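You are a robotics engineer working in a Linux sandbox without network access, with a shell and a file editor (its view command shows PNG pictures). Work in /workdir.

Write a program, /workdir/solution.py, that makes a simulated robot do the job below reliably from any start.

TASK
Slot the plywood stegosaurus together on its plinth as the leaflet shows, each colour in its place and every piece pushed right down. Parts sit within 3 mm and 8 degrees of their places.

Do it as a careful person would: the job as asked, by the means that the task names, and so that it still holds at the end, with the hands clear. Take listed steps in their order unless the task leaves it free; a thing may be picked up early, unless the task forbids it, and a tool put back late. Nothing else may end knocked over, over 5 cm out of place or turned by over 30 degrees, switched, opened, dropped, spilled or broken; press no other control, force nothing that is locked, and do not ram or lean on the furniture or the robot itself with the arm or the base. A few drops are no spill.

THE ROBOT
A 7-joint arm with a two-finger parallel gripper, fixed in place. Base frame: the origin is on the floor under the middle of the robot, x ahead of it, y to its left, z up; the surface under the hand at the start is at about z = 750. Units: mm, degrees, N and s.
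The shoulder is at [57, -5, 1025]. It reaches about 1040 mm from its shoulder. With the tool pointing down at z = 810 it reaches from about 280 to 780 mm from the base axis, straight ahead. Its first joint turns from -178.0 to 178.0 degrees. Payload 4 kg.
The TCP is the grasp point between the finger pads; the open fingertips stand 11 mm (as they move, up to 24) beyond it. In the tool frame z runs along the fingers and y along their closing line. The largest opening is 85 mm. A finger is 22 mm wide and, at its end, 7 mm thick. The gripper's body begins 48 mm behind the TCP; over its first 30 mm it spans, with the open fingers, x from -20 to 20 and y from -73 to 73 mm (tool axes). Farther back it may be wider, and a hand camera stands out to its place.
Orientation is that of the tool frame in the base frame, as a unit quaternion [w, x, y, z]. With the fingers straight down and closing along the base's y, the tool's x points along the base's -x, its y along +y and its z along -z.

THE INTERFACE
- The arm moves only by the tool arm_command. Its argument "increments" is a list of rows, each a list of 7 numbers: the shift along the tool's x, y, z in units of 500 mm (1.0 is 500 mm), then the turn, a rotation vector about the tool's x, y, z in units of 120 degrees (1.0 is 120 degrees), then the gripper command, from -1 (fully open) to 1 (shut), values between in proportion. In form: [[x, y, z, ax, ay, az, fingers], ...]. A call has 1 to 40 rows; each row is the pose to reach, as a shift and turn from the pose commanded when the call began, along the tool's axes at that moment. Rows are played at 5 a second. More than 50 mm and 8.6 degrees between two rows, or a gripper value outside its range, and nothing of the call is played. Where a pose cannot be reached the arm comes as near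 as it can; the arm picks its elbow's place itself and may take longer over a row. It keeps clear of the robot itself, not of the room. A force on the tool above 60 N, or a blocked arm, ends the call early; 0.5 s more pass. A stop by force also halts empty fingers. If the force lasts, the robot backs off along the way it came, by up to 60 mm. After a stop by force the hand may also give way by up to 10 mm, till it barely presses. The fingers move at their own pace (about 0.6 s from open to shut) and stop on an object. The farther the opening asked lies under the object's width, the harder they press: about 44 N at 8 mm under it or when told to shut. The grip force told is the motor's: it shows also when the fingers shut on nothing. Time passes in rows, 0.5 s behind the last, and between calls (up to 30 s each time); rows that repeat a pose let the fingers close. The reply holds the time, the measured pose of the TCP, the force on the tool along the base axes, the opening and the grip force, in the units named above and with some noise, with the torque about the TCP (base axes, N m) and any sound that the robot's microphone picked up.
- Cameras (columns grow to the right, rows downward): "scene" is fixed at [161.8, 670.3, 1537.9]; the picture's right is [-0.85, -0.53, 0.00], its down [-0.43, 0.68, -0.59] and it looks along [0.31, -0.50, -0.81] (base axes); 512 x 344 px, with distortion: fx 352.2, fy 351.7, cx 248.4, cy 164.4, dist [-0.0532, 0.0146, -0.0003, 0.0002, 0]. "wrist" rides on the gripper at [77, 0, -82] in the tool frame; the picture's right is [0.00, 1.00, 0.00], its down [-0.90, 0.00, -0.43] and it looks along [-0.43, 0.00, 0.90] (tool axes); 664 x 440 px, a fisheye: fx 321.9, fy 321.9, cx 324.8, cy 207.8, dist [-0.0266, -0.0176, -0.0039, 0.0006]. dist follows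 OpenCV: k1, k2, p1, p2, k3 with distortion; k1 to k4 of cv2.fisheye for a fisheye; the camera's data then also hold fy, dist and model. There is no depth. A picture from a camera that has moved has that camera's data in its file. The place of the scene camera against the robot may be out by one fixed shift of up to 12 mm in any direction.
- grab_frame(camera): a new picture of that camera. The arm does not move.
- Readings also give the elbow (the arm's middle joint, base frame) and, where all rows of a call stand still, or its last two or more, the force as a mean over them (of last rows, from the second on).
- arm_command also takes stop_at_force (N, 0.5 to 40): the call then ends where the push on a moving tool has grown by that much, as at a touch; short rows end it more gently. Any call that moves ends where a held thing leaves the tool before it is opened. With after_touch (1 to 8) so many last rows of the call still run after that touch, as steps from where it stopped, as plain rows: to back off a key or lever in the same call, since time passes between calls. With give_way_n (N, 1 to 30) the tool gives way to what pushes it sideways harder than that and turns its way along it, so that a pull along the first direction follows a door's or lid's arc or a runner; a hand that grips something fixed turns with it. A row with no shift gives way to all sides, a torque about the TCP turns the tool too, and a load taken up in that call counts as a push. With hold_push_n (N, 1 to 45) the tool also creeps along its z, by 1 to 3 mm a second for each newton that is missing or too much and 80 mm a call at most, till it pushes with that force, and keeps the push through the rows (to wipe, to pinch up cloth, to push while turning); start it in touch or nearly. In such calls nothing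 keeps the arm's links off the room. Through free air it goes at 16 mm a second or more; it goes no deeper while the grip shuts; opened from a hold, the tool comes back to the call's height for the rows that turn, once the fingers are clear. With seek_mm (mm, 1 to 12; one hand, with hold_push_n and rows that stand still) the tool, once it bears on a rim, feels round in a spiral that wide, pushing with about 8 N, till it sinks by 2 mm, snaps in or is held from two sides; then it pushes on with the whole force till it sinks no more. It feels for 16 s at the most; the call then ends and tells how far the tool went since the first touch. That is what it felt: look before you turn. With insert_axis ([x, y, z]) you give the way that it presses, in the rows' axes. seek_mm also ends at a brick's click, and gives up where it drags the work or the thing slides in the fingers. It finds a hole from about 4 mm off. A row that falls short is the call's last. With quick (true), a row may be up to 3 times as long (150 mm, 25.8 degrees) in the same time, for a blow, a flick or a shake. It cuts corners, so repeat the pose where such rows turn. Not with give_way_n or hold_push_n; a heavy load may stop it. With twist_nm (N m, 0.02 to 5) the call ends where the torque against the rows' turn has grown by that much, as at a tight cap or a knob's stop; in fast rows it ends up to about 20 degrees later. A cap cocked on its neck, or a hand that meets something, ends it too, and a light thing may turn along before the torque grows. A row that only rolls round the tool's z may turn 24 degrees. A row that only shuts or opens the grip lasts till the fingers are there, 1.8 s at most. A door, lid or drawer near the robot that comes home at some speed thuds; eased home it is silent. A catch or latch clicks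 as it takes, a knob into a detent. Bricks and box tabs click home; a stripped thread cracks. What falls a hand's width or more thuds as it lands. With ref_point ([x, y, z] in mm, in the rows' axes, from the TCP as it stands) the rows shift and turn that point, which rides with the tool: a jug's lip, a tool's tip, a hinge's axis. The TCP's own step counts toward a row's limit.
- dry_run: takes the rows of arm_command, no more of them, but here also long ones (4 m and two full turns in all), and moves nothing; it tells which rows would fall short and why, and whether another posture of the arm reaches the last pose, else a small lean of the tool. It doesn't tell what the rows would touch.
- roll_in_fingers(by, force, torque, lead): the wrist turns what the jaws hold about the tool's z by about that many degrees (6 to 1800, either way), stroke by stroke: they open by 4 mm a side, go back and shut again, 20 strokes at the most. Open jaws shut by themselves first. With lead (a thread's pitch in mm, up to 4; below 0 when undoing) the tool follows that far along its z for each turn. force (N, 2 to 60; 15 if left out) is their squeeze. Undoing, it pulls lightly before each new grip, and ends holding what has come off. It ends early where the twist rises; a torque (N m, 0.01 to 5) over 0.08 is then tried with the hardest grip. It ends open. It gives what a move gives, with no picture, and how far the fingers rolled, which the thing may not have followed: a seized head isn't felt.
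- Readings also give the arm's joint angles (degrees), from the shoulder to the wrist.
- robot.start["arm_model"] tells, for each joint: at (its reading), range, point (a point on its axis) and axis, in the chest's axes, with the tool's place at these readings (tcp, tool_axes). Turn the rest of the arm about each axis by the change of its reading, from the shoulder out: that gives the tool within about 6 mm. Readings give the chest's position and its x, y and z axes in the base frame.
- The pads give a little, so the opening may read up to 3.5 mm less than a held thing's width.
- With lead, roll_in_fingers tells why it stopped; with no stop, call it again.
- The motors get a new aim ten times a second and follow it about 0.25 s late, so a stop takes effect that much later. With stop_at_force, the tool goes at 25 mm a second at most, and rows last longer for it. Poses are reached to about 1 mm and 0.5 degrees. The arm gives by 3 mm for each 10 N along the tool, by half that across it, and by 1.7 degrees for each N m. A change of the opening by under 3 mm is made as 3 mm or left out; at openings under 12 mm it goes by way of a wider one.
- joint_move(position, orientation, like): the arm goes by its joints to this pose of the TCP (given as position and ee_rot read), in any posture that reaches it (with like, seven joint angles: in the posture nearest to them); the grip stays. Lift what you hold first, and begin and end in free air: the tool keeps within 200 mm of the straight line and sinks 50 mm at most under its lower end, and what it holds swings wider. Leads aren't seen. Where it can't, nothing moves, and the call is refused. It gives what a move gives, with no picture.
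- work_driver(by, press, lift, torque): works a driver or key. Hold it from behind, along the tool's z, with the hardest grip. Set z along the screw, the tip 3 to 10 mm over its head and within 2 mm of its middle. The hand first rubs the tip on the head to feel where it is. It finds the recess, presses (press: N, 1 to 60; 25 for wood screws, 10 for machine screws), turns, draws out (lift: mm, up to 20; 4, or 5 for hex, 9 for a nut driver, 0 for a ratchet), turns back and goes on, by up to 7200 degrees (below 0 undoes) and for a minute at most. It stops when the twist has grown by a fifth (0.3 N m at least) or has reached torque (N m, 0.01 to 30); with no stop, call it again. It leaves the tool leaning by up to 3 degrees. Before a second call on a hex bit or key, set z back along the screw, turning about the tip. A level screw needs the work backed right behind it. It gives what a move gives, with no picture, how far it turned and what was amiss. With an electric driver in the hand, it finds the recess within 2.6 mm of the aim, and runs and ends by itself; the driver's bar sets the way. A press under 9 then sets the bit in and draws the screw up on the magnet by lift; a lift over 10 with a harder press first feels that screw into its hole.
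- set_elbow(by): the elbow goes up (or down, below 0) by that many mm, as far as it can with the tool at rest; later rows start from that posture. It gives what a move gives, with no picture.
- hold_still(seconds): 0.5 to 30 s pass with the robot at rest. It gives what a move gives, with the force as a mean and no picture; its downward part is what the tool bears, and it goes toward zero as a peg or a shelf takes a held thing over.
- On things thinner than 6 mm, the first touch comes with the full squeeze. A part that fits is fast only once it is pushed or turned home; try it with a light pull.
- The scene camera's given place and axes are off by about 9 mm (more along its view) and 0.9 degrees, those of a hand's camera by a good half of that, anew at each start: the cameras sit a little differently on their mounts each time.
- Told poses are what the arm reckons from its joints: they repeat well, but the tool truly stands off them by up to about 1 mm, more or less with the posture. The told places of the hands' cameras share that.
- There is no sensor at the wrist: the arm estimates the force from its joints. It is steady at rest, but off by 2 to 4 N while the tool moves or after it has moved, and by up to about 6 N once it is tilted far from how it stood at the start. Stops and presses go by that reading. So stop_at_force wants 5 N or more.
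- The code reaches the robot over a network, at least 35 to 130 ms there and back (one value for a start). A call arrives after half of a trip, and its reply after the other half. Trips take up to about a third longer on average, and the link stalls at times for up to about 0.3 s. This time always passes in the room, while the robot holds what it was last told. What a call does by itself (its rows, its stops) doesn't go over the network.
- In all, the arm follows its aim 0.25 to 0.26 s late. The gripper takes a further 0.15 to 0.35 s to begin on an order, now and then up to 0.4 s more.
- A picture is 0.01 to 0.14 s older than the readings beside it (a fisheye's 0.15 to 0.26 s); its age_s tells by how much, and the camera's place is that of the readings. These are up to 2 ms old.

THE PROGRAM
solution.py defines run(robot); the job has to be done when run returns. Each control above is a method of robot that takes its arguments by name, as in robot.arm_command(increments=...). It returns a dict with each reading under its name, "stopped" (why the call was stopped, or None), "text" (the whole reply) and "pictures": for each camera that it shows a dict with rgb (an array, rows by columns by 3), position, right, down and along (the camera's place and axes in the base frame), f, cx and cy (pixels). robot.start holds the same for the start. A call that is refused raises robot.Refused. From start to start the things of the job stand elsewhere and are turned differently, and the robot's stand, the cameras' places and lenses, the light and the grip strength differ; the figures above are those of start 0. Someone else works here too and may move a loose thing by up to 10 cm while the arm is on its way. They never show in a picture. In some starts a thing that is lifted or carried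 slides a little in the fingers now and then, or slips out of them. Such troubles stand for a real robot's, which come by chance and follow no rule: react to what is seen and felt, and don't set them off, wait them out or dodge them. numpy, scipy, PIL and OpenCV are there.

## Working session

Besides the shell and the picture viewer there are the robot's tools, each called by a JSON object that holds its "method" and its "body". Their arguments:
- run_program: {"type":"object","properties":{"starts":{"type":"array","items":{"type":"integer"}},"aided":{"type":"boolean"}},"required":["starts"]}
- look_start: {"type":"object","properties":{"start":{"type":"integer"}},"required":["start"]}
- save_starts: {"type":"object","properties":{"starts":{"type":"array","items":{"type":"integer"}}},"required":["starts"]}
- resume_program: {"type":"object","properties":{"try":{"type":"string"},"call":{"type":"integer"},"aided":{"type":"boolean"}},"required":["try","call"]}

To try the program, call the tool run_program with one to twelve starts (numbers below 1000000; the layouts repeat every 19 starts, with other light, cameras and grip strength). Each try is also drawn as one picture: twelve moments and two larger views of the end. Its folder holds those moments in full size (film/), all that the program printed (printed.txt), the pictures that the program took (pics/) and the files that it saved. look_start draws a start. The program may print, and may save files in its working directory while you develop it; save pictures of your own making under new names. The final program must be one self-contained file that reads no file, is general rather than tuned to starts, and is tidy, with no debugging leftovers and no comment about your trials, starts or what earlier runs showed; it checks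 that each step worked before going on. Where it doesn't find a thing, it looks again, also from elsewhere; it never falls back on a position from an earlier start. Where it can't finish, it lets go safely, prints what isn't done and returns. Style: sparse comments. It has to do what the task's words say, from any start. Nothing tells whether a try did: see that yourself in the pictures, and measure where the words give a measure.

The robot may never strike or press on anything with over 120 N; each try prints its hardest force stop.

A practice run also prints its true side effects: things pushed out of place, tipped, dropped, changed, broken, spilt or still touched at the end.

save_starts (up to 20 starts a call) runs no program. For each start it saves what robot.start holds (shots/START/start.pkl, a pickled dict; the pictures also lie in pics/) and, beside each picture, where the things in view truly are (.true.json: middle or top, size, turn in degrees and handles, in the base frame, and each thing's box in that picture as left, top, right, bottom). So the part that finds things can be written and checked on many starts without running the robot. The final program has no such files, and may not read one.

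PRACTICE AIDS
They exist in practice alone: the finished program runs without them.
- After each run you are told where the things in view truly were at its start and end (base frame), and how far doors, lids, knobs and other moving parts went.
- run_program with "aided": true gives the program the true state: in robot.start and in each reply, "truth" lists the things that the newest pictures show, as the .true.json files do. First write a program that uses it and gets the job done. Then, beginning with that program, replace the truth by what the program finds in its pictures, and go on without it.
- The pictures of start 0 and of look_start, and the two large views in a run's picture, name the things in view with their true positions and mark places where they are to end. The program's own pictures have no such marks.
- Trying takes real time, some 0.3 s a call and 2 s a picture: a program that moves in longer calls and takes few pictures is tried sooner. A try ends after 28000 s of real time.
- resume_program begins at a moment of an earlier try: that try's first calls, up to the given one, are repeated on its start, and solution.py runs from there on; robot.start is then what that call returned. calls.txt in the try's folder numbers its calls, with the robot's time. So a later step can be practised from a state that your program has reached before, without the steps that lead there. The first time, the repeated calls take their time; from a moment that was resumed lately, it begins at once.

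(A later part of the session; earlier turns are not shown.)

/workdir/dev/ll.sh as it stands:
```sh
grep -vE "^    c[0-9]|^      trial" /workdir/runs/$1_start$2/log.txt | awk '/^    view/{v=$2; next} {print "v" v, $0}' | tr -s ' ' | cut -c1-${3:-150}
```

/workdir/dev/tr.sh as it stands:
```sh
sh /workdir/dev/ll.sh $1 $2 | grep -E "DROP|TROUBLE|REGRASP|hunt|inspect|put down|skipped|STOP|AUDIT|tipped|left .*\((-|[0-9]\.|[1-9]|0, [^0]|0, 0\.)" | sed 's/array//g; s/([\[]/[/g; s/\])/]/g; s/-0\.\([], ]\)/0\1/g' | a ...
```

{"method": "run_program", "body": {"starts": [126,127,123,118,128,130,132,124,125,115,131,129]}}

```text
start 126: the program ran to its end; ended at 883 s after 571 calls; force stops 0; side effects: none; picture: runs/014_start126/film.png
truly, at the start (base frame, mm): leg piece middle [530.0, 535.0, 795.0], turned 0.0 degrees; leg piece middle [530.0, 590.0, 795.0], turned 0.0 degrees; dinosaur body middle [675.0, 342.0, 785.0], turned -90.0 degrees; rib piece middle [530.0, 100.0, 787.0], turned 0.0 degrees; rib piece middle [630.0, 155.0, 791.0], turned 0.0 degrees; rib piece middle [530.0, 45.0, 791.0], turned 0.0 degrees; rib piece middle [530.0, 155.0, 787.0], turned 0.0 degrees; back plate middle [530.0, 645.0, 780.0], turned 0.0 degrees; back plate middle [630.0, 560.0, 785.0], turned -90.0 degrees; back plate middle [630.0, 80.0, 785.0], turned -90.0 degrees; back plate middle [630.0, 640.0, 780.0], turned -90.0 degrees; dinosaur head middle [426.0, 414.0, 772.0], turned 39.0 degrees; tail piece middle [525.0, 210.0, 786.0], turned 0.0 degrees
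truly, at the end (base frame, mm): leg piece middle [570.0, 304.0, 801.0], turned 0.0 degrees; leg piece middle [570.0, 384.0, 801.0], turned 0.0 degrees; dinosaur body middle [570.0, 331.0, 835.0], turned -90.0 degrees; rib piece middle [571.0, 405.0, 855.0], turned 0.0 degrees; rib piece middle [571.0, 365.0, 859.0], turned 0.0 degrees; rib piece middle [571.0, 325.0, 859.0], turned 0.0 degrees; rib piece middle [571.0, 284.0, 855.0], turned 0.0 degrees; back plate middle [571.0, 285.0, 884.0], turned 90.0 degrees; back plate middle [571.0, 365.0, 897.0], turned -90.0 degrees; back plate middle [571.0, 325.0, 897.0], turned -90.0 degrees; back plate middle [571.0, 405.0, 884.0], turned -90.0 degrees; dinosaur head middle [570.0, 490.0, 845.0], turned -90.0 degrees; tail piece middle [571.0, 213.0, 850.0], turned 0.0 degrees; dinosaur board middle [530.0, 345.0, 760.0], turned -90.0 degrees; dinosaur plinth middle [570.0, 344.0, 768.0], turned -90.0 degrees
head: the head won't go in
all pieces are seated

start 127: the program ran to its end; ended at 715 s after 470 calls; force stops 0; side effects: none; picture: runs/014_start127/film.png
truly, at the start (base frame, mm): leg piece middle [530.0, 335.0, 795.0], turned 0.0 degrees; leg piece middle [530.0, 390.0, 795.0], turned 0.0 degrees; dinosaur body middle [675.0, 142.0, 785.0], turned -90.0 degrees; rib piece middle [530.0, -100.0, 787.0], turned 0.0 degrees; rib piece middle [630.0, -45.0, 791.0], turned 0.0 degrees; rib piece middle [530.0, -155.0, 791.0], turned 0.0 degrees; rib piece middle [530.0, -45.0, 787.0], turned 0.0 degrees; back plate middle [530.0, 445.0, 780.0], turned 0.0 degrees; back plate middle [630.0, 360.0, 785.0], turned -90.0 degrees; back plate middle [630.0, -120.0, 785.0], turned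 -90.0 degrees; back plate middle [630.0, 440.0, 780.0], turned -90.0 degrees; dinosaur head middle [592.0, 310.0, 772.0], turned -179.0 degrees; tail piece middle [525.0, 10.0, 786.0], turned 0.0 degrees
truly, at the end (base frame, mm): leg piece middle [570.0, 106.0, 801.0], turned 0.0 degrees; leg piece middle [570.0, 186.0, 801.0], turned 0.0 degrees; dinosaur body middle [571.0, 133.0, 835.0], turned -90.0 degrees; rib piece middle [570.0, 206.0, 855.0], turned 0.0 degrees; rib piece middle [571.0, 166.0, 859.0], turned 0.0 degrees; rib piece middle [571.0, 126.0, 859.0], turned 0.0 degrees; rib piece middle [571.0, 86.0, 855.0], turned 0.0 degrees; back plate middle [571.0, 86.0, 884.0], turned 90.0 degrees; back plate middle [571.0, 166.0, 897.0], turned -89.0 degrees; back plate middle [571.0, 126.0, 897.0], turned -90.0 degrees; back plate middle [571.0, 206.0, 884.0], turned -90.0 degrees; dinosaur head middle [570.0, 292.0, 844.0], turned -90.0 degrees; tail piece middle [571.0, 15.0, 850.0], turned 0.0 degrees; dinosaur board middle [530.0, 145.0, 760.0], turned -90.0 degrees; dinosaur plinth middle [570.0, 145.0, 768.0], turned -90.0 degrees
all pieces are seated

start 123: the program ran to its end; ended at 827 s after 526 calls; force stops 0; side effects: none; picture: runs/014_start123/film.png
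truly, at the start (base frame, mm): leg piece middle [530.0, 435.0, 795.0], turned 0.0 degrees; leg piece middle [530.0, 490.0, 795.0], turned 0.0 degrees; dinosaur body middle [675.0, 242.0, 785.0], turned -90.0 degrees; rib piece middle [530.0, 0.0, 787.0], turned 0.0 degrees; rib piece middle [630.0, 55.0, 791.0], turned 0.0 degrees; rib piece middle [530.0, -55.0, 791.0], turned 0.0 degrees; rib piece middle [530.0, 55.0, 787.0], turned 0.0 degrees; back plate middle [530.0, 545.0, 780.0], turned 0.0 degrees; back plate middle [630.0, 460.0, 785.0], turned -90.0 degrees; back plate middle [630.0, -20.0, 785.0], turned -90.0 degrees; back plate middle [630.0, 540.0, 780.0], turned -90.0 degrees; dinosaur head middle [475.0, 151.0, 772.0], turned 85.0 degrees; tail piece middle [525.0, 110.0, 786.0], turned 0.0 degrees; dinosaur board middle [530.0, 245.0, 760.0], turned -90.0 degrees; dinosaur plinth middle [570.0, 245.0, 768.0], turned -90.0 degrees
truly, at the end (base frame, mm): leg piece middle [570.0, 205.0, 801.0], turned 0.0 degrees; leg piece middle [571.0, 285.0, 801.0], turned 0.0 degrees; dinosaur body middle [571.0, 232.0, 835.0], turned -90.0 degrees; rib piece middle [571.0, 305.0, 855.0], turned 0.0 degrees; rib piece middle [571.0, 265.0, 859.0], turned 0.0 degrees; rib piece middle [571.0, 224.0, 859.0], turned 0.0 degrees; rib piece middle [571.0, 184.0, 855.0], turned 0.0 degrees; back plate middle [571.0, 185.0, 884.0], turned 90.0 degrees; back plate middle [571.0, 265.0, 897.0], turned -90.0 degrees; back plate middle [571.0, 225.0, 897.0], turned -90.0 degrees; back plate middle [571.0, 305.0, 884.0], turned -90.0 degrees; dinosaur head middle [571.0, 391.0, 844.0], turned -90.0 degrees; tail piece middle [570.0, 114.0, 850.0], turned 0.0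 degrees; dinosaur board middle [530.0, 245.0, 760.0], turned -90.0 degrees; dinosaur plinth middle [570.0, 245.0, 768.0], turned -90.0 degrees
all pieces are seated

start 118: the program ran to its end; ended at 958 s after 593 calls; force stops 0; side effects: none; picture: runs/014_start118/film.png
truly, at the start (base frame, mm): leg piece middle [530.0, 435.0, 795.0], turned 0.0 degrees; leg piece middle [530.0, 490.0, 795.0], turned 0.0 degrees; dinosaur body middle [675.0, 242.0, 785.0], turned -90.0 degrees; rib piece middle [530.0, 0.0, 787.0], turned 0.0 degrees; rib piece middle [630.0, 55.0, 791.0], turned 0.0 degrees; rib piece middle [530.0, -55.0, 791.0], turned 0.0 degrees; rib piece middle [530.0, 55.0, 787.0], turned 0.0 degrees; back plate middle [530.0, 545.0, 780.0], turned 0.0 degrees; back plate middle [630.0, 460.0, 785.0], turned -90.0 degrees; back plate middle [630.0, -20.0, 785.0], turned -90.0 degrees; back plate middle [630.0, 540.0, 780.0], turned -90.0 degrees; dinosaur head middle [727.0, 195.0, 757.0], turned 71.0 degrees; tail piece middle [525.0, 110.0, 786.0], turned 0.0 degrees
truly, at the end (base frame, mm): leg piece middle [570.0, 204.0, 801.0], turned 0.0 degrees; leg piece middle [570.0, 284.0, 801.0], turned 0.0 degrees; dinosaur body middle [570.0, 231.0, 835.0], turned -90.0 degrees; rib piece middle [569.0, 304.0, 855.0], turned 1.0 degrees; rib piece middle [570.0, 264.0, 859.0], turned 0.0 degrees; rib piece middle [570.0, 224.0, 859.0], turned 0.0 degrees; rib piece middle [570.0, 184.0, 855.0], turned 0.0 degrees; back plate middle [570.0, 184.0, 884.0], turned 90.0 degrees; back plate middle [570.0, 264.0, 897.0], turned -90.0 degrees; back plate middle [570.0, 224.0, 897.0], turned -90.0 degrees; back plate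 middle [570.0, 304.0, 884.0], turned -89.0 degrees; dinosaur head middle [569.0, 389.0, 845.0], turned -89.0 degrees; tail piece middle [570.0, 113.0, 850.0], turned 0.0 degrees; dinosaur board middle [530.0, 245.0, 760.0], turned -90.0 degrees; dinosaur plinth middle [570.0, 244.0, 768.0], turned -90.0 degrees
all pieces are seated

start 128: the program ran to its end; ended at 722 s after 450 calls; force stops 0; side effects: none; picture: runs/014_start128/film.png
truly, at the start (base frame, mm): leg piece middle [530.0, 335.0, 795.0], turned 0.0 degrees; leg piece middle [530.0, 390.0, 795.0], turned 0.0 degrees; dinosaur body middle [675.0, 142.0, 785.0], turned -90.0 degrees; rib piece middle [530.0, -100.0, 787.0], turned 0.0 degrees; rib piece middle [630.0, -45.0, 791.0], turned 0.0 degrees; rib piece middle [530.0, -155.0, 791.0], turned 0.0 degrees; rib piece middle [530.0, -45.0, 787.0], turned 0.0 degrees; back plate middle [530.0, 445.0, 780.0], turned 0.0 degrees; back plate middle [630.0, 360.0, 785.0], turned -90.0 degrees; back plate middle [630.0, -120.0, 785.0], turned -90.0 degrees; back plate middle [630.0, 440.0, 780.0], turned -90.0 degrees; dinosaur head middle [460.0, 80.0, 772.0], turned -85.0 degrees; tail piece middle [525.0, 10.0, 786.0], turned 0.0 degrees; dinosaur board middle [530.0, 145.0, 760.0], turned -90.0 degrees; dinosaur plinth middle [570.0, 145.0, 768.0], turned -90.0 degrees
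truly, at the end (base frame, mm): leg piece middle [571.0, 106.0, 801.0], turned 0.0 degrees; leg piece middle [571.0, 186.0, 801.0], turned 0.0 degrees; dinosaur body middle [571.0, 133.0, 835.0], turned -90.0 degrees; rib piece middle [571.0, 206.0, 855.0], turned 0.0 degrees; rib piece middle [571.0, 166.0, 859.0], turned 0.0 degrees; rib piece middle [571.0, 126.0, 859.0], turned 0.0 degrees; rib piece middle [571.0, 86.0, 855.0], turned 0.0 degrees; back plate middle [571.0, 86.0, 884.0], turned 90.0 degrees; back plate middle [571.0, 166.0, 897.0], turned -90.0 degrees; back plate middle [571.0, 126.0, 897.0], turned -90.0 degrees; back plate middle [572.0, 206.0, 884.0], turned -90.0 degrees; dinosaur head middle [572.0, 292.0, 844.0], turned -90.0 degrees; tail piece middle [570.0, 15.0, 850.0], turned 0.0 degrees; dinosaur board middle [530.0, 145.0, 760.0], turned -90.0 degrees; dinosaur plinth middle [570.0, 145.0, 768.0], turned -90.0 degrees
all pieces are seated

start 130: the program ran to its end; ended at 730 s after 448 calls; force stops 0; side effects: none; picture: runs/014_start130/film.png
truly, at the start (base frame, mm): leg piece middle [580.0, 335.0, 795.0], turned 0.0 degrees; leg piece middle [580.0, 390.0, 795.0], turned 0.0 degrees; dinosaur body middle [725.0, 142.0, 785.0], turned -90.0 degrees; rib piece middle [580.0, -100.0, 787.0], turned 0.0 degrees; rib piece middle [680.0, -45.0, 791.0], turned 0.0 degrees; rib piece middle [580.0, -155.0, 791.0], turned 0.0 degrees; rib piece middle [580.0, -45.0, 787.0], turned 0.0 degrees; back plate middle [580.0, 445.0, 780.0], turned 0.0 degrees; back plate middle [680.0, 360.0, 785.0], turned -90.0 degrees; back plate middle [680.0, -120.0, 785.0], turned -90.0 degrees; back plate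 middle [680.0, 440.0, 780.0], turned -90.0 degrees; dinosaur head middle [492.0, 229.0, 772.0], turned -114.0 degrees; tail piece middle [575.0, 10.0, 786.0], turned 0.0 degrees; dinosaur board middle [580.0, 145.0, 760.0], turned -90.0 degrees; dinosaur plinth middle [620.0, 145.0, 768.0], turned -90.0 degrees
truly, at the end (base frame, mm): leg piece middle [620.0, 105.0, 801.0], turned 0.0 degrees; leg piece middle [620.0, 185.0, 801.0], turned 0.0 degrees; dinosaur body middle [620.0, 132.0, 835.0], turned -90.0 degrees; rib piece middle [621.0, 206.0, 855.0], turned 0.0 degrees; rib piece middle [621.0, 165.0, 859.0], turned 0.0 degrees; rib piece middle [621.0, 126.0, 859.0], turned 0.0 degrees; rib piece middle [620.0, 85.0, 855.0], turned 0.0 degrees; back plate middle [621.0, 85.0, 884.0], turned 90.0 degrees; back plate middle [621.0, 165.0, 897.0], turned -90.0 degrees; back plate middle [621.0, 125.0, 897.0], turned -90.0 degrees; back plate middle [621.0, 206.0, 884.0], turned -90.0 degrees; dinosaur head middle [621.0, 292.0, 844.0], turned -90.0 degrees; tail piece middle [620.0, 14.0, 850.0], turned 0.0 degrees; dinosaur board middle [580.0, 145.0, 760.0], turned -90.0 degrees; dinosaur plinth middle [620.0, 145.0, 768.0], turned -90.0 degrees
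all pieces are seated

start 132: the program ran to its end; ended at 1142 s after 689 calls; force stops 0; side effects: none; picture: runs/014_start132/film.png
truly, at the start (base frame, mm): leg piece middle [530.0, 335.0, 795.0], turned 0.0 degrees; leg piece middle [530.0, 390.0, 795.0], turned 0.0 degrees; dinosaur body middle [675.0, 142.0, 785.0], turned -90.0 degrees; rib piece middle [530.0, -100.0, 787.0], turned 0.0 degrees; rib piece middle [630.0, -45.0, 791.0], turned 0.0 degrees; rib piece middle [530.0, -155.0, 791.0], turned 0.0 degrees; rib piece middle [530.0, -45.0, 787.0], turned 0.0 degrees; back plate middle [530.0, 445.0, 780.0], turned 0.0 degrees; back plate middle [630.0, 360.0, 785.0], turned -90.0 degrees; back plate middle [630.0, -120.0, 785.0], turned -90.0 degrees; back plate middle [630.0, 440.0, 780.0], turned -90.0 degrees; dinosaur head middle [447.0, 65.0, 772.0], turned -107.0 degrees; tail piece middle [525.0, 10.0, 786.0], turned 0.0 degrees; dinosaur board middle [530.0, 145.0, 760.0], turned -90.0 degrees; dinosaur plinth middle [570.0, 145.0, 768.0], turned -90.0 degrees
truly, at the end (base frame, mm): leg piece middle [569.0, 105.0, 801.0], turned 0.0 degrees; leg piece middle [570.0, 185.0, 801.0], turned 0.0 degrees; dinosaur body middle [570.0, 132.0, 835.0], turned -90.0 degrees; rib piece middle [569.0, 205.0, 855.0], turned 0.0 degrees; rib piece middle [570.0, 165.0, 859.0], turned 0.0 degrees; rib piece middle [570.0, 125.0, 859.0], turned 180.0 degrees; rib piece middle [570.0, 85.0, 855.0], turned 0.0 degrees; back plate middle [570.0, 85.0, 884.0], turned 90.0 degrees; back plate middle [570.0, 165.0, 897.0], turned -90.0 degrees; back plate middle [570.0, 125.0, 897.0], turned -90.0 degrees; back plate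 middle [569.0, 205.0, 884.0], turned -90.0 degrees; dinosaur head middle [569.0, 291.0, 844.0], turned -90.0 degrees; tail piece middle [570.0, 14.0, 850.0], turned -1.0 degrees; dinosaur board middle [530.0, 145.0, 760.0], turned -90.0 degrees; dinosaur plinth middle [570.0, 145.0, 768.0], turned -90.0 degrees
red rib: stopped on the way: stopped in row 6: the held thing left the tool; the commanded pose is now the measured one
red rib: stopped on the way: out of reach
back pink plate: stopped on the way: stopped in row 6: the held thing left the tool; the commanded pose is now the measured one
all pieces are seated

start 124: the program ran to its end; ended at 700 s after 444 calls; force stops 0; side effects: none; picture: runs/014_start124/film.png
truly, at the start (base frame, mm): leg piece middle [530.0, 435.0, 795.0], turned 0.0 degrees; leg piece middle [530.0, 490.0, 795.0], turned 0.0 degrees; dinosaur body middle [675.0, 242.0, 785.0], turned -90.0 degrees; rib piece middle [530.0, 0.0, 787.0], turned 0.0 degrees; rib piece middle [630.0, 55.0, 791.0], turned 0.0 degrees; rib piece middle [530.0, -55.0, 791.0], turned 0.0 degrees; rib piece middle [530.0, 55.0, 787.0], turned 0.0 degrees; back plate middle [530.0, 545.0, 780.0], turned 0.0 degrees; back plate middle [630.0, 460.0, 785.0], turned -90.0 degrees; back plate middle [630.0, -20.0, 785.0], turned -90.0 degrees; back plate middle [630.0, 540.0, 780.0], turned -90.0 degrees; dinosaur head middle [441.0, 303.0, 772.0], turned -16.0 degrees; tail piece middle [525.0, 110.0, 786.0], turned 0.0 degrees; dinosaur board middle [530.0, 245.0, 760.0], turned -90.0 degrees; dinosaur plinth middle [570.0, 245.0, 768.0], turned -90.0 degrees
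truly, at the end (base frame, mm): leg piece middle [570.0, 205.0, 801.0], turned 0.0 degrees; leg piece middle [570.0, 285.0, 801.0], turned 0.0 degrees; dinosaur body middle [570.0, 232.0, 835.0], turned -90.0 degrees; rib piece middle [570.0, 305.0, 855.0], turned 0.0 degrees; rib piece middle [570.0, 265.0, 859.0], turned 0.0 degrees; rib piece middle [570.0, 225.0, 859.0], turned 0.0 degrees; rib piece middle [570.0, 185.0, 855.0], turned 0.0 degrees; back plate middle [571.0, 185.0, 884.0], turned 90.0 degrees; back plate middle [571.0, 265.0, 897.0], turned -90.0 degrees; back plate middle [571.0, 225.0, 897.0], turned -90.0 degrees; back plate middle [571.0, 305.0, 884.0], turned -90.0 degrees; dinosaur head middle [570.0, 391.0, 844.0], turned -90.0 degrees; tail piece middle [570.0, 114.0, 850.0], turned 0.0 degrees; dinosaur board middle [530.0, 245.0, 760.0], turned -90.0 degrees; dinosaur plinth middle [570.0, 245.0, 768.0], turned -90.0 degrees
all pieces are seated

start 125: the program ran to its end; ended at 1160 s after 689 calls; force stops 0; side effects: none; picture: runs/014_start125/film.png
truly, at the start (base frame, mm): leg piece middle [580.0, 335.0, 795.0], turned 0.0 degrees; leg piece middle [580.0, 390.0, 795.0], turned 0.0 degrees; dinosaur body middle [725.0, 142.0, 785.0], turned -90.0 degrees; rib piece middle [580.0, -100.0, 787.0], turned 0.0 degrees; rib piece middle [680.0, -45.0, 791.0], turned 0.0 degrees; rib piece middle [580.0, -155.0, 791.0], turned 0.0 degrees; rib piece middle [580.0, -45.0, 787.0], turned 0.0 degrees; back plate middle [580.0, 445.0, 780.0], turned 0.0 degrees; back plate middle [680.0, 360.0, 785.0], turned -90.0 degrees; back plate middle [680.0, -120.0, 785.0], turned -90.0 degrees; back plate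 middle [680.0, 440.0, 780.0], turned -90.0 degrees; dinosaur head middle [573.0, 308.0, 772.0], turned 176.0 degrees; tail piece middle [575.0, 10.0, 786.0], turned 0.0 degrees; dinosaur board middle [580.0, 145.0, 760.0], turned -90.0 degrees; dinosaur plinth middle [620.0, 145.0, 768.0], turned -90.0 degrees
truly, at the end (base frame, mm): leg piece middle [620.0, 104.0, 801.0], turned 0.0 degrees; leg piece middle [620.0, 184.0, 801.0], turned 0.0 degrees; dinosaur body middle [620.0, 131.0, 835.0], turned -90.0 degrees; rib piece middle [620.0, 204.0, 855.0], turned 0.0 degrees; rib piece middle [620.0, 164.0, 859.0], turned 0.0 degrees; rib piece middle [621.0, 125.0, 859.0], turned 0.0 degrees; rib piece middle [621.0, 84.0, 855.0], turned 0.0 degrees; back plate middle [621.0, 84.0, 884.0], turned -90.0 degrees; back plate middle [621.0, 164.0, 897.0], turned -90.0 degrees; back plate middle [621.0, 125.0, 897.0], turned -90.0 degrees; back plate middle [620.0, 204.0, 884.0], turned -90.0 degrees; dinosaur head middle [620.0, 290.0, 844.0], turned -90.0 degrees; tail piece middle [621.0, 14.0, 850.0], turned 0.0 degrees; dinosaur board middle [580.0, 145.0, 760.0], turned -90.0 degrees; dinosaur plinth middle [620.0, 144.0, 768.0], turned -90.0 degrees
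back pink plate: stopped on the way: stopped in row 6: the held thing left the tool; the commanded pose is now the measured one
head: the head won't go in
all pieces are seated

start 115: the program ran to its end; ended at 816 s after 500 calls; force stops 0; side effects: none; picture: runs/014_start115/film.png
truly, at the start (base frame, mm): leg piece middle [580.0, 385.0, 795.0], turned 0.0 degrees; leg piece middle [580.0, 440.0, 795.0], turned 0.0 degrees; dinosaur body middle [725.0, 192.0, 785.0], turned -90.0 degrees; rib piece middle [580.0, -50.0, 787.0], turned 0.0 degrees; rib piece middle [680.0, 5.0, 791.0], turned 0.0 degrees; rib piece middle [580.0, -105.0, 791.0], turned 0.0 degrees; rib piece middle [580.0, 5.0, 787.0], turned 0.0 degrees; back plate middle [580.0, 495.0, 780.0], turned 0.0 degrees; back plate middle [680.0, 410.0, 785.0], turned -90.0 degrees; back plate middle [680.0, -70.0, 785.0], turned -90.0 degrees; back plate middle [680.0, 490.0, 780.0], turned -90.0 degrees; dinosaur head middle [699.0, 288.0, 772.0], turned 96.0 degrees; tail piece middle [575.0, 60.0, 786.0], turned 0.0 degrees
truly, at the end (base frame, mm): leg piece middle [621.0, 156.0, 801.0], turned 0.0 degrees; leg piece middle [621.0, 236.0, 801.0], turned 0.0 degrees; dinosaur body middle [621.0, 183.0, 835.0], turned -90.0 degrees; rib piece middle [621.0, 256.0, 855.0], turned 0.0 degrees; rib piece middle [621.0, 216.0, 859.0], turned 0.0 degrees; rib piece middle [621.0, 176.0, 859.0], turned 0.0 degrees; rib piece middle [621.0, 136.0, 855.0], turned 0.0 degrees; back plate middle [621.0, 136.0, 884.0], turned 90.0 degrees; back plate middle [621.0, 216.0, 897.0], turned -90.0 degrees; back plate middle [621.0, 176.0, 897.0], turned -90.0 degrees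; back plate middle [621.0, 256.0, 884.0], turned -90.0 degrees; dinosaur head middle [621.0, 342.0, 844.0], turned -90.0 degrees; tail piece middle [620.0, 65.0, 850.0], turned 1.0 degrees; dinosaur board middle [580.0, 195.0, 760.0], turned -90.0 degrees; dinosaur plinth middle [620.0, 195.0, 768.0], turned -90.0 degrees
all pieces are seated

start 131: the program ran to its end; ended at 1147 s after 711 calls; force stops 0; side effects: none; picture: runs/014_start131/film.png
truly, at the start (base frame, mm): leg piece middle [580.0, 385.0, 795.0], turned 0.0 degrees; leg piece middle [580.0, 440.0, 795.0], turned 0.0 degrees; dinosaur body middle [725.0, 192.0, 785.0], turned -90.0 degrees; rib piece middle [580.0, -50.0, 787.0], turned 0.0 degrees; rib piece middle [680.0, 5.0, 791.0], turned 0.0 degrees; rib piece middle [580.0, -105.0, 791.0], turned 0.0 degrees; rib piece middle [580.0, 5.0, 787.0], turned 0.0 degrees; back plate middle [580.0, 495.0, 780.0], turned 0.0 degrees; back plate middle [680.0, 410.0, 785.0], turned -90.0 degrees; back plate middle [680.0, -70.0, 785.0], turned -90.0 degrees; back plate middle [680.0, 490.0, 780.0], turned -90.0 degrees; dinosaur head middle [653.0, 314.0, 772.0], turned -19.0 degrees; tail piece middle [575.0, 60.0, 786.0], turned 0.0 degrees; dinosaur plinth middle [620.0, 195.0, 768.0], turned -90.0 degrees; dinosaur board middle [580.0, 195.0, 760.0], turned -90.0 degrees
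truly, at the end (base frame, mm): leg piece middle [620.0, 155.0, 801.0], turned 0.0 degrees; leg piece middle [620.0, 235.0, 801.0], turned 0.0 degrees; dinosaur body middle [621.0, 182.0, 835.0], turned -90.0 degrees; rib piece middle [621.0, 255.0, 855.0], turned 0.0 degrees; rib piece middle [621.0, 215.0, 859.0], turned 0.0 degrees; rib piece middle [621.0, 175.0, 859.0], turned 0.0 degrees; rib piece middle [621.0, 135.0, 855.0], turned 0.0 degrees; back plate middle [621.0, 135.0, 884.0], turned 90.0 degrees; back plate middle [621.0, 215.0, 897.0], turned -90.0 degrees; back plate middle [621.0, 175.0, 897.0], turned -90.0 degrees; back plate middle [621.0, 255.0, 884.0], turned -90.0 degrees; dinosaur head middle [621.0, 341.0, 844.0], turned -90.0 degrees; tail piece middle [621.0, 64.0, 850.0], turned 0.0 degrees; dinosaur board middle [580.0, 195.0, 760.0], turned -90.0 degrees; dinosaur plinth middle [620.0, 195.0, 768.0], turned -90.0 degrees
head: the head won't go in
all pieces are seated

start 129: the program ran to its end; ended at 891 s after 565 calls; force stops 0; side effects: none; picture: runs/014_start129/film.png
truly, at the start (base frame, mm): leg piece middle [580.0, 435.0, 795.0], turned 0.0 degrees; leg piece middle [580.0, 490.0, 795.0], turned 0.0 degrees; dinosaur body middle [725.0, 242.0, 785.0], turned -90.0 degrees; rib piece middle [580.0, 0.0, 787.0], turned 0.0 degrees; rib piece middle [680.0, 55.0, 791.0], turned 0.0 degrees; rib piece middle [580.0, -55.0, 791.0], turned 0.0 degrees; rib piece middle [580.0, 55.0, 787.0], turned 0.0 degrees; back plate middle [580.0, 545.0, 780.0], turned 0.0 degrees; back plate middle [680.0, 460.0, 785.0], turned -90.0 degrees; back plate middle [680.0, -20.0, 785.0], turned -90.0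 degrees; back plate middle [680.0, 540.0, 780.0], turned -90.0 degrees; dinosaur head middle [492.0, 413.0, 772.0], turned 7.0 degrees; tail piece middle [575.0, 110.0, 786.0], turned 0.0 degrees; dinosaur board middle [580.0, 245.0, 760.0], turned -90.0 degrees; dinosaur plinth middle [620.0, 245.0, 768.0], turned -90.0 degrees
truly, at the end (base frame, mm): leg piece middle [621.0, 205.0, 801.0], turned 0.0 degrees; leg piece middle [620.0, 285.0, 801.0], turned 0.0 degrees; dinosaur body middle [620.0, 232.0, 835.0], turned -90.0 degrees; rib piece middle [620.0, 306.0, 855.0], turned 1.0 degrees; rib piece middle [621.0, 266.0, 859.0], turned 0.0 degrees; rib piece middle [621.0, 226.0, 859.0], turned 0.0 degrees; rib piece middle [621.0, 186.0, 855.0], turned 0.0 degrees; back plate middle [620.0, 186.0, 884.0], turned -90.0 degrees; back plate middle [621.0, 266.0, 897.0], turned -90.0 degrees; back plate middle [621.0, 226.0, 897.0], turned -90.0 degrees; back plate middle [620.0, 305.0, 884.0], turned -90.0 degrees; dinosaur head middle [620.0, 391.0, 845.0], turned -89.0 degrees; tail piece middle [621.0, 115.0, 850.0], turned -1.0 degrees; dinosaur board middle [580.0, 245.0, 760.0], turned -90.0 degrees; dinosaur plinth middle [620.0, 245.0, 768.0], turned -90.0 degrees; dinosaur leaflet middle [870.0, 271.0, 883.0], turned -91.0 degrees
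back pink plate: stopped on the way: stopped in row 5: the held thing left the tool; the commanded pose is now the measured one
all pieces are seated
```

```bash
cd /workdir && for s in 126 125 131; do echo == $s; sh dev/ll.sh 014 $s 170 | awk '/SEAT head/{p=1} p' | grep -v "sits [a-gi-z]" | head -42; done
```

```text
== 126
v84 SEAT head cost 1.9 lean 0
v85 pick head [-0.19 0.16 0.08 -0.03 -0.31 -0.28] agree 0.97
v86 grip [ 0.59 0.86 0.03 -0.12 -0.05 -0.06]
v87 sight slid 1.0 mate [ 0.08 -0.18 0.21 0.34 0.04 0.14] 0.94
v88 sight slid 1.0 mate [ 0.36 -0.05 0.77 0.35 0.01 0.06] 0.95
v89 sight slid 0.5 mate [ 0.62 -0.32 0.04 0.01 0.25 0.03] 0.29
v89 left 7.6 tipped (0, 0) [0.9 0. 1.3]
v90 sight slid 1.5 mate [ 0.14 -0.19 0.51 0.38 0.07 0.01] 0.97
v91 sight slid 1.0 mate [ 1.15 -0.11 -0.12 0.15 -0.59 0.04] 0.54
v91 left 9.1 tipped (1.5, 0) [ 0.4 -1.3 0.7]
v92 sight slid 1.0 mate [ 0.49 -0.15 0.75 0.33 0.02 0.16] 0.96
v93 sight slid 1.0 mate [-1.95 0.03 1.43 0.41 1.3 0.07] 0.94
v94 sight slid 1.0 mate [ 0.18 -0.15 -0.07 0.52 0.12 0.53] 0.32
v94 left 2.8 tipped (-1.5, 0) [0.9 0.3 1.7]
v95 sight slid 1.5 mate [ 0.29 0.14 0.53 0.36 0.04 -0.18] 0.96
v96 sight slid 1.0 mate [ 0.43 0.39 0.5 0.52 -0.55 -0.36] 0.56
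v96 left 9.1 tipped (3, 0) [ 1.3 -1.5 0.2]
v97 sight slid 0.5 mate [ 0.46 0.36 0.26 0.37 -0.04 -0.3 ] 0.95
v98 sight slid 1.0 mate [ 0.07 -0.27 0.22 -0.44 0.16 -0.15] 0.23
v98 left 7.7 tipped (-3, 0) [ 0.5 -0.1 0.4]
v99 sight slid 1.0 mate [ 0.26 0.28 0.4 0.29 0.08 -0.18] 0.97
v100 sight slid 1.0 mate [ 0.48 -0.02 -0.2 0.34 0.05 0.19] 0.11
v100 left 7.4 tipped (0, 1.4) [ 1.5 -1.1 -1. ]
v101 sight slid 1.0 mate [ 0.13 0.06 0.79 0.31 0.01 -0.01] 0.86
v102 sight slid 1.0 mate [ 0.29 -0. -0.16 0.07 -0.03 0.11] 0.31
v102 left 7.6 tipped (0, -1.4) [ 0.8 -1.5 -0.1]
v102 TROUBLE head the head won't go in
v102 put down [ 0.21 -0.06 -0.13 0.01 -0.28 0.06] [ 0.9 -2.2 3.5]
v106 hunt head 200 (array([406.28, 453.49, 771.91]), array([-0., 0., 1.]))
v109 inspect head (array([406.52, 453.57, 772.26]), array([-0., -0., 1.]))
v109 SEAT head cost 1.6 lean 0
v110 pick head [-0.09 0.95 0.01 -0.04 -0.08 0.12] agree 0.97
v111 grip [ 0.47 0.81 0.03 -0.13 -0.18 -0.06]
v112 sight slid 0.0 mate [-0.37 -0.11 0.59 0.36 0.01 0.11] 0.95
v113 sight slid 0.5 mate [-0.55 0.33 0.78 0.38 -0. 0.02] 0.96
v114 sight slid 0.0 mate [-0.34 0.31 0.77 0.51 0.34 0.1 ] 0.88
v115 sight slid 0.0 mate [-0.24 0.19 0.99 0.54 0.35 -0.04] 0.94
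v115 left 1.2 (0, 0) [ 0.7 -2. -0.3]
v116 sits head 0.84 [-0.52 -0.42 0.89 0.52 0.89 0. ]
v119 sits head 0.70 [-0.12 -0.22 0.23 0.08 -0.27 0.64]
== 125
v106 SEAT head cost 0.5 lean 0
v107 pick head [-0.33 -0.31 0.06 0.02 -0.22 -0.05] agree 0.97
v108 grip [ 0.17 0.8 0.02 -0.12 -0.36 -0.07]
v109 sight slid -0.5 mate [-0.28 0.55 0.32 0.42 -0.01 -0.14] 0.97
v110 sight slid -0.5 mate [-0.43 0.54 0.23 0.39 0.11 -0.21] 0.97
v111 sight slid -0.5 mate [ 2.6 -0.42 -0.01 -0.04 -1.09 0.03] 0.43
v111 left 7.2 tipped (0, 0) [1.2 2.9 1.8]
v112 sight slid -1.0 mate [-0.11 0.57 0.37 0.49 0.12 -0.2 ] 0.97
v113 sight slid -0.5 mate [ 1.66 0.21 0.51 0.06 0.24 -0. ] 0.41
v113 left 7.4 tipped (1.5, 0) [1.8 1.7 1. ]
v114 sight slid -0.5 mate [-0.57 0.63 0.39 0.4 0.06 0.06] 0.95
v115 sight slid -0.5 mate [-0.24 0.6 1.04 0.42 0.98 -0.15] 0.67
v116 sight slid 0.0 mate [ 2.53 -0.31 0.15 0.06 -0.81 0.24] 0.46
v116 left 1.8 tipped (-1.5, 0) [2.2 6.2 3.7]
v117 sight slid 0.0 mate [-0.71 0.5 0.03 0.48 0.15 0.05] 0.97
v118 sight slid -0.5 mate [ 1.4 -0.16 -0.07 -0.25 0.09 0.13] 0.33
v118 left 7.1 tipped (3, 0) [2. 4.2 1.3]
v119 sight slid 0.0 mate [-0.57 0.36 0.65 0.47 0.14 0.3 ] 0.97
v120 sight slid 0.0 mate [-1.05 0.5 1.06 0.46 1.27 0.16] 0.62
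v121 sight slid -0.5 mate [-0.12 0.33 -0.19 0.45 0.19 0.3 ] 0.28
v121 left 2.4 tipped (-3, 0) [1.1 4.5 1.5]
v122 sight slid -0.5 mate [-0.61 0.25 0.51 0.47 0.1 0.35] 0.97
v123 sight slid -0.5 mate [ 2.33 0.07 0.23 0.44 -0.66 0.34] 0.34
v123 left 6.9 tipped (0, 1.4) [ 3.7 3.3 -0.7]
v124 sight slid -0.5 mate [-0.4 -0.07 0.47 0.31 0.15 0.42] 0.96
v125 sight slid -0.5 mate [ 1.1 -0.17 -0.23 -0.29 0.04 0.23] 0.64
v126 sight slid -0.5 mate [ 1.16 0.73 0.08 0.06 0.75 -0.18] 0.56
v126 left 1.8 tipped (0, -1.4) [1.5 1.3 1.2]
v126 TROUBLE head the head won't go in
v126 put down [-0.09 0.56 -0.14 0. 0.15 0.17] [2.1 2.3 0.9]
v130 hunt head 200 (array([456.27, 309.25, 771.73]), array([-0., 0., 1.]))
v133 inspect head (array([456.13, 309.59, 772.04]), array([-0., 0., 1.]))
v133 SEAT head cost 0.3 lean 0
v134 pick head [-0.43 0.76 0.05 -0.06 -0.21 -0.03] agree 0.96
v135 grip [ 0.26 0.56 0.02 -0.08 -0.22 -0.04]
v136 sight slid -0.5 mate [-0.49 0.06 0.34 0.43 0.17 0.3 ] 0.96
v137 sight slid 0.0 mate [-0.54 0.2 0.5 0.41 0.1 0.3 ] 0.98
v138 sight slid 0.0 mate [-0.55 -0.07 0.52 0.38 0.18 0.38] 0.94
v139 sight slid -0.5 mate [-0.28 0.08 0.72 0.42 0.1 0.21] 0.96
v139 left 1.0 (0, 0) [ 1.6 3.5 -0.1]
v140 sits head 0.82 [ 0.13 -0.4 0.75 0.22 4.59 0.36]
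v143 sits head 0.00 [0. 0. 0. 0. 0. 0.]
== 131
v89 SEAT head cost 0.6 lean 0
v90 pick head [ 0.16 0.54 0.04 -0.03 -0.21 -0.2 ] agree 0.97
v91 grip [ 0.35 0.52 0.02 -0.1 -0.13 -0.03]
v92 sight slid -1.0 mate [ 0.34 -0.19 0.14 0.76 -0.05 0.36] 0.97
v93 sight slid -0.5 mate [ 0.16 -0.39 0.3 0.66 -0.06 0.43] 0.97
v94 sight slid 0.0 mate [ 0.07 -0.11 0.57 0.75 -0.07 0.39] 0.97
v95 sight slid -1.0 mate [ 0.35 -0.28 0.37 0.74 -0.11 0.29] 0.97
v95 left 1.0 (0, 0) [-0.7 -1.1 -0.2]
v96 sits head 0.78 [ 0.43 -0.69 0.76 0.7 5.03 -0.37]
v97 sits head 0.79 [ 0.29 0.98 -0.29 -0.87 4.96 -0.02]
v98 sits head 0.83 [ 0.18 0.23 0.73 1.06 5.05 -0.57]
v102 hunt head 200 (array([620.13, 341.45, 844.4 ]), array([-0.1 , 0.02, 0.99]))
v105 inspect head None
v110 hunt head 420 (array([620.14, 341.55, 844.17]), array([-0.09, 0.01, 1. ]))
v113 inspect head (array([620.04, 341.31, 844.2 ]), array([-0.09, 0.01, 1. ]))
v113 SEAT head cost 1.3 lean 0
v114 pick head [ 0.55 0. 0.09 -0.13 -0.09 0.31] agree 0.95
v115 grip [-0.21 0.36 -0. -0.06 -0.23 -0.05]
v116 sight slid 0.0 mate [ 1.57 -0.96 0.71 0.09 -1.83 0.15] 0.43
v117 sight slid 0.0 mate [ 1.4 -0.31 0.33 0.76 -0.28 0.01] 0.97
v118 sight slid -0.5 mate [-0.11 -0.48 -0.19 0.32 0.17 0.08] 0.20
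v118 left 7.7 tipped (0, 0) [-0.4 -1.3 1.6]
v119 sight slid -0.5 mate [ 1.28 -0.3 0.3 0.71 -0.12 -0.01] 0.97
v120 sight slid -0.5 mate [ 2.15 -0.39 0.47 0.83 0.2 -0.06] 0.98
v121 sight slid 0.0 mate [ 0.32 -0.1 1.08 0.85 0.2 0.03] 0.37
v121 left 1.0 tipped (1.5, 0) [ 0. -1.2 0.6]
v122 sight slid 0.0 mate [-0. -0.35 0.05 0.75 -0.11 -0.08] 0.98
v123 sight slid -0.5 mate [-0. -0.78 -0.26 0.68 0.27 0.22] 0.29
v123 left 7.2 tipped (-1.5, 0) [ 0.2 -0.2 1.9]
v124 sight slid -0.5 mate [ 0.24 -0.38 0.27 0.79 -0.06 0.2 ] 0.97
v125 sight slid -0.5 mate [-0. -0.38 0.94 0.9 0.14 0.2 ] 0.35
v125 left 7.0 tipped (3, 0) [-1.4 -0.1 1.8]
v126 sight slid 0.0 mate [-0.05 -0.39 0.32 0.86 -0.24 0.2 ] 0.92
v127 sight slid 0.0 mate [ 0.82 -0.8 -0.05 0.67 0.16 0.34] 0.35
v127 left 7.5 tipped (-3, 0) [ 0.6 -0.1 1.8]
v128 sight slid -0.5 mate [ 0.53 -0.75 0.57 0.72 -0.2 0.38] 0.97
v129 sight slid 0.0 mate [-0.86 -1.33 -0.36 0.21 0.35 0.48] 0.14
v129 left 7.6 tipped (0, 1.4) [0.2 0.4 2. ]
v130 sight slid -0.5 mate [ 0.51 -0.43 0.51 0.8 -0.19 0.25] 0.96
v131 sight slid 0.0 mate [-0.49 -0.44 -0.13 0.35 -0.08 0.17] 0.22
v131 left 7.0 tipped (0, -1.4) [-0.7 -0.4 1.1]
v131 TROUBLE head the head won't go in
```

```bash
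cd /workdir && for s in 132 125 129; do echo == $s; sh dev/tr.sh 014 $s 160; done; ls runs/014_start132 | grep -v view
```

```text
== 132
v9 inspect head ([447.36, 65.05, 772.21], [0, 0., 1.])
v22 left 9.8 (0, 0.45) [0.3 0.8 0.2]
v24 left 10.1 (0, -0.45) [-2.6 -0.1 0.7]
v26 left -0.1 (1.3, 0) [-0.8 1.3 5.1]
v47 TROUBLE red rib stopped on the way: stopped in row 6: the held thing left the tool; the commanded pose is now the measured one
v51 hunt red rib 200 ([594.76, -98.56, 787.96], [1. , 0.03, 0.08])
v54 inspect red rib ([594.75, -98.51, 787.91], [-1. , -0.03, 0.08])
v54 REGRASP red rib 7.4 width 6.0 to [ 404.87 -184.9 ] [0. 0. 1.] lean [-27.98 57.28]
v56 TROUBLE red rib stopped on the way: out of reach
v56 put down [ 11.4 -0.24 -12.87 0.46 0.2 0.31] [-0.8 1.3 0.5]
v60 hunt red rib 200 ([ 414.41, -180.61, 786.32], [ 1. , 0 , -0.06])
v63 inspect red rib ([ 414.56, -180.8 , 786.24], [-1. , 0. , -0.07])
v63 REGRASP red rib 5.8 width 6.0 to [ 404.87 -184.9 ] [0. 0. 1.] lean [ 45. -48.74]
v65 put down [-0.54 0.19 -0.88 -0.12 -0.29 0.01] [-3.8 -0.5 1.2]
v68 inspect red rib ([ 405.31, -184.67, 790.58], [0., 0., 1.])
v75 left -0.3 (1.5, 0) [-1.7 -0.1 3.2]
v102 TROUBLE back pink plate stopped on the way: stopped in row 6: the held thing left the tool; the commanded pose is now the measured one
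v106 hunt back pink plate 200 ([570.16, 358.31, 779.79], [0., 0., 1.])
v109 inspect back pink plate ([570.08, 357.96, 779.96], [0., 0., 1.])
v120 left 5.2 tipped (0, 0) [-1.5 -1.8 1.6]
v122 left 5.4 tipped (1.5, 0) [ 0.4 -1.7 3.5]
v125 left 1.1 (-1.5, 0) [-0.4 0.9 -0.2]
== 125
v9 inspect head ([573.18, 306.79, 771.42], [0, 0., 1.])
v9 REGRASP head 3.6 width 53.0 to [465.52 259.85] [0. 0. 1.] lean [0 -0.03]
v11 put down [-0.57 -0.26 0.98 -0.14 0.11 0.1 ] [0.3 3.4 2.4]
v14 inspect head ([456.5 , 253.98, 771.97], [0, 0, 1.])
v76 TROUBLE back pink plate stopped on the way: stopped in row 6: the held thing left the tool; the commanded pose is now the measured one
v80 hunt back pink plate 200 ([574.43, 465.23, 769.03], [ 0. , -0.93, -0.36])
v83 inspect back pink plate ([574.53, 465.46, 769.34], [-0.01, 0.93, -0.37])
v83 REGRASP back pink plate 7.2 width 35.2 to [466.36 400.91] [0. 1. 0.] lean [0 21.77]
v85 put down [-0.19 -0.13 0.84 0.04 0.01 -0.1 ] [-1.7 2. 2.1]
v88 inspect back pink plate ([455.52, 417.99, 761.93], [0., 1., 0.])
v88 REGRASP back pink plate 9.7 width 35.0 to [455.96 474.1 ] [0. 0. 1.] lean [-28. 61.94]
v90 put down [ 0.73 -0.09 -0.03 0.13 0.11 0.15] [4.5 1.9 4.8]
v93 inspect back pink plate ([457.63, 474.73, 779.49], [0, 0., 1.])
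v111 left 7.2 tipped (0, 0) [1.2 2.9 1.8]
v113 left 7.4 tipped (1.5, 0) [1.8 1.7 1. ]
v116 left 1.8 tipped (-1.5, 0) [2.2 6.2 3.7]
v118 left 7.1 tipped (3, 0) [2. 4.2 1.3]
v121 left 2.4 tipped (-3, 0) [1.1 4.5 1.5]
v123 left 6.9 tipped (0, 1.4) [ 3.7 3.3 -0.7]
v126 left 1.8 tipped (0, -1.4) [1.5 1.3 1.2]
v126 TROUBLE head the head won't go in
v126 put down [-0.09 0.56 -0.14 0. 0.15 0.17] [2.1 2.3 0.9]
v130 hunt head 200 ([456.27, 309.25, 771.73], [0, 0., 1.])
v133 inspect head ([456.13, 309.59, 772.04], [0, 0., 1.])
== 129
v9 inspect head ([491.15, 413.39, 771.83], [0, 0, 1.])
v71 TROUBLE back pink plate stopped on the way: stopped in row 5: the held thing left the tool; the commanded pose is now the measured one
v75 hunt back pink plate 200 ([576.91, 562.68, 770.46], [-0.01, 0.91, -0.41])
v78 inspect back pink plate ([577. , 562.41, 770.31], [0 , -0.91, -0.41])
v78 REGRASP back pink plate 8.7 width 35.0 to [464.84 501.74] [ 0. -1. 0.] lean [15. 39.52]
v80 put down [-0.43 -0.36 0.04 -0.01 -0.02 -0.03] [-1.6 0.1 3.7]
v83 inspect back pink plate ([454. , 519.35, 761.96], [0., 1., 0.])
v83 REGRASP back pink plate 9.7 width 35.0 to [454.34 519.93] [0. 0. 1.] lean [-28. 61.99]
v85 put down [ 0.64 -0.98 -0.49 -0.24 0 0.13] [-1.9 0.4 2.7]
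v88 inspect back pink plate ([454.26, 520.17, 779.74], [0., 0., 1.])
v106 left 7.1 tipped (0, 0) [-0.5 0.1 1.5]
v109 left 0.6 (1.5, 0) [-1.2 1.3 0.2]
calls.txt
film
film.png
log.txt
pics
printed.txt
solution.py
```

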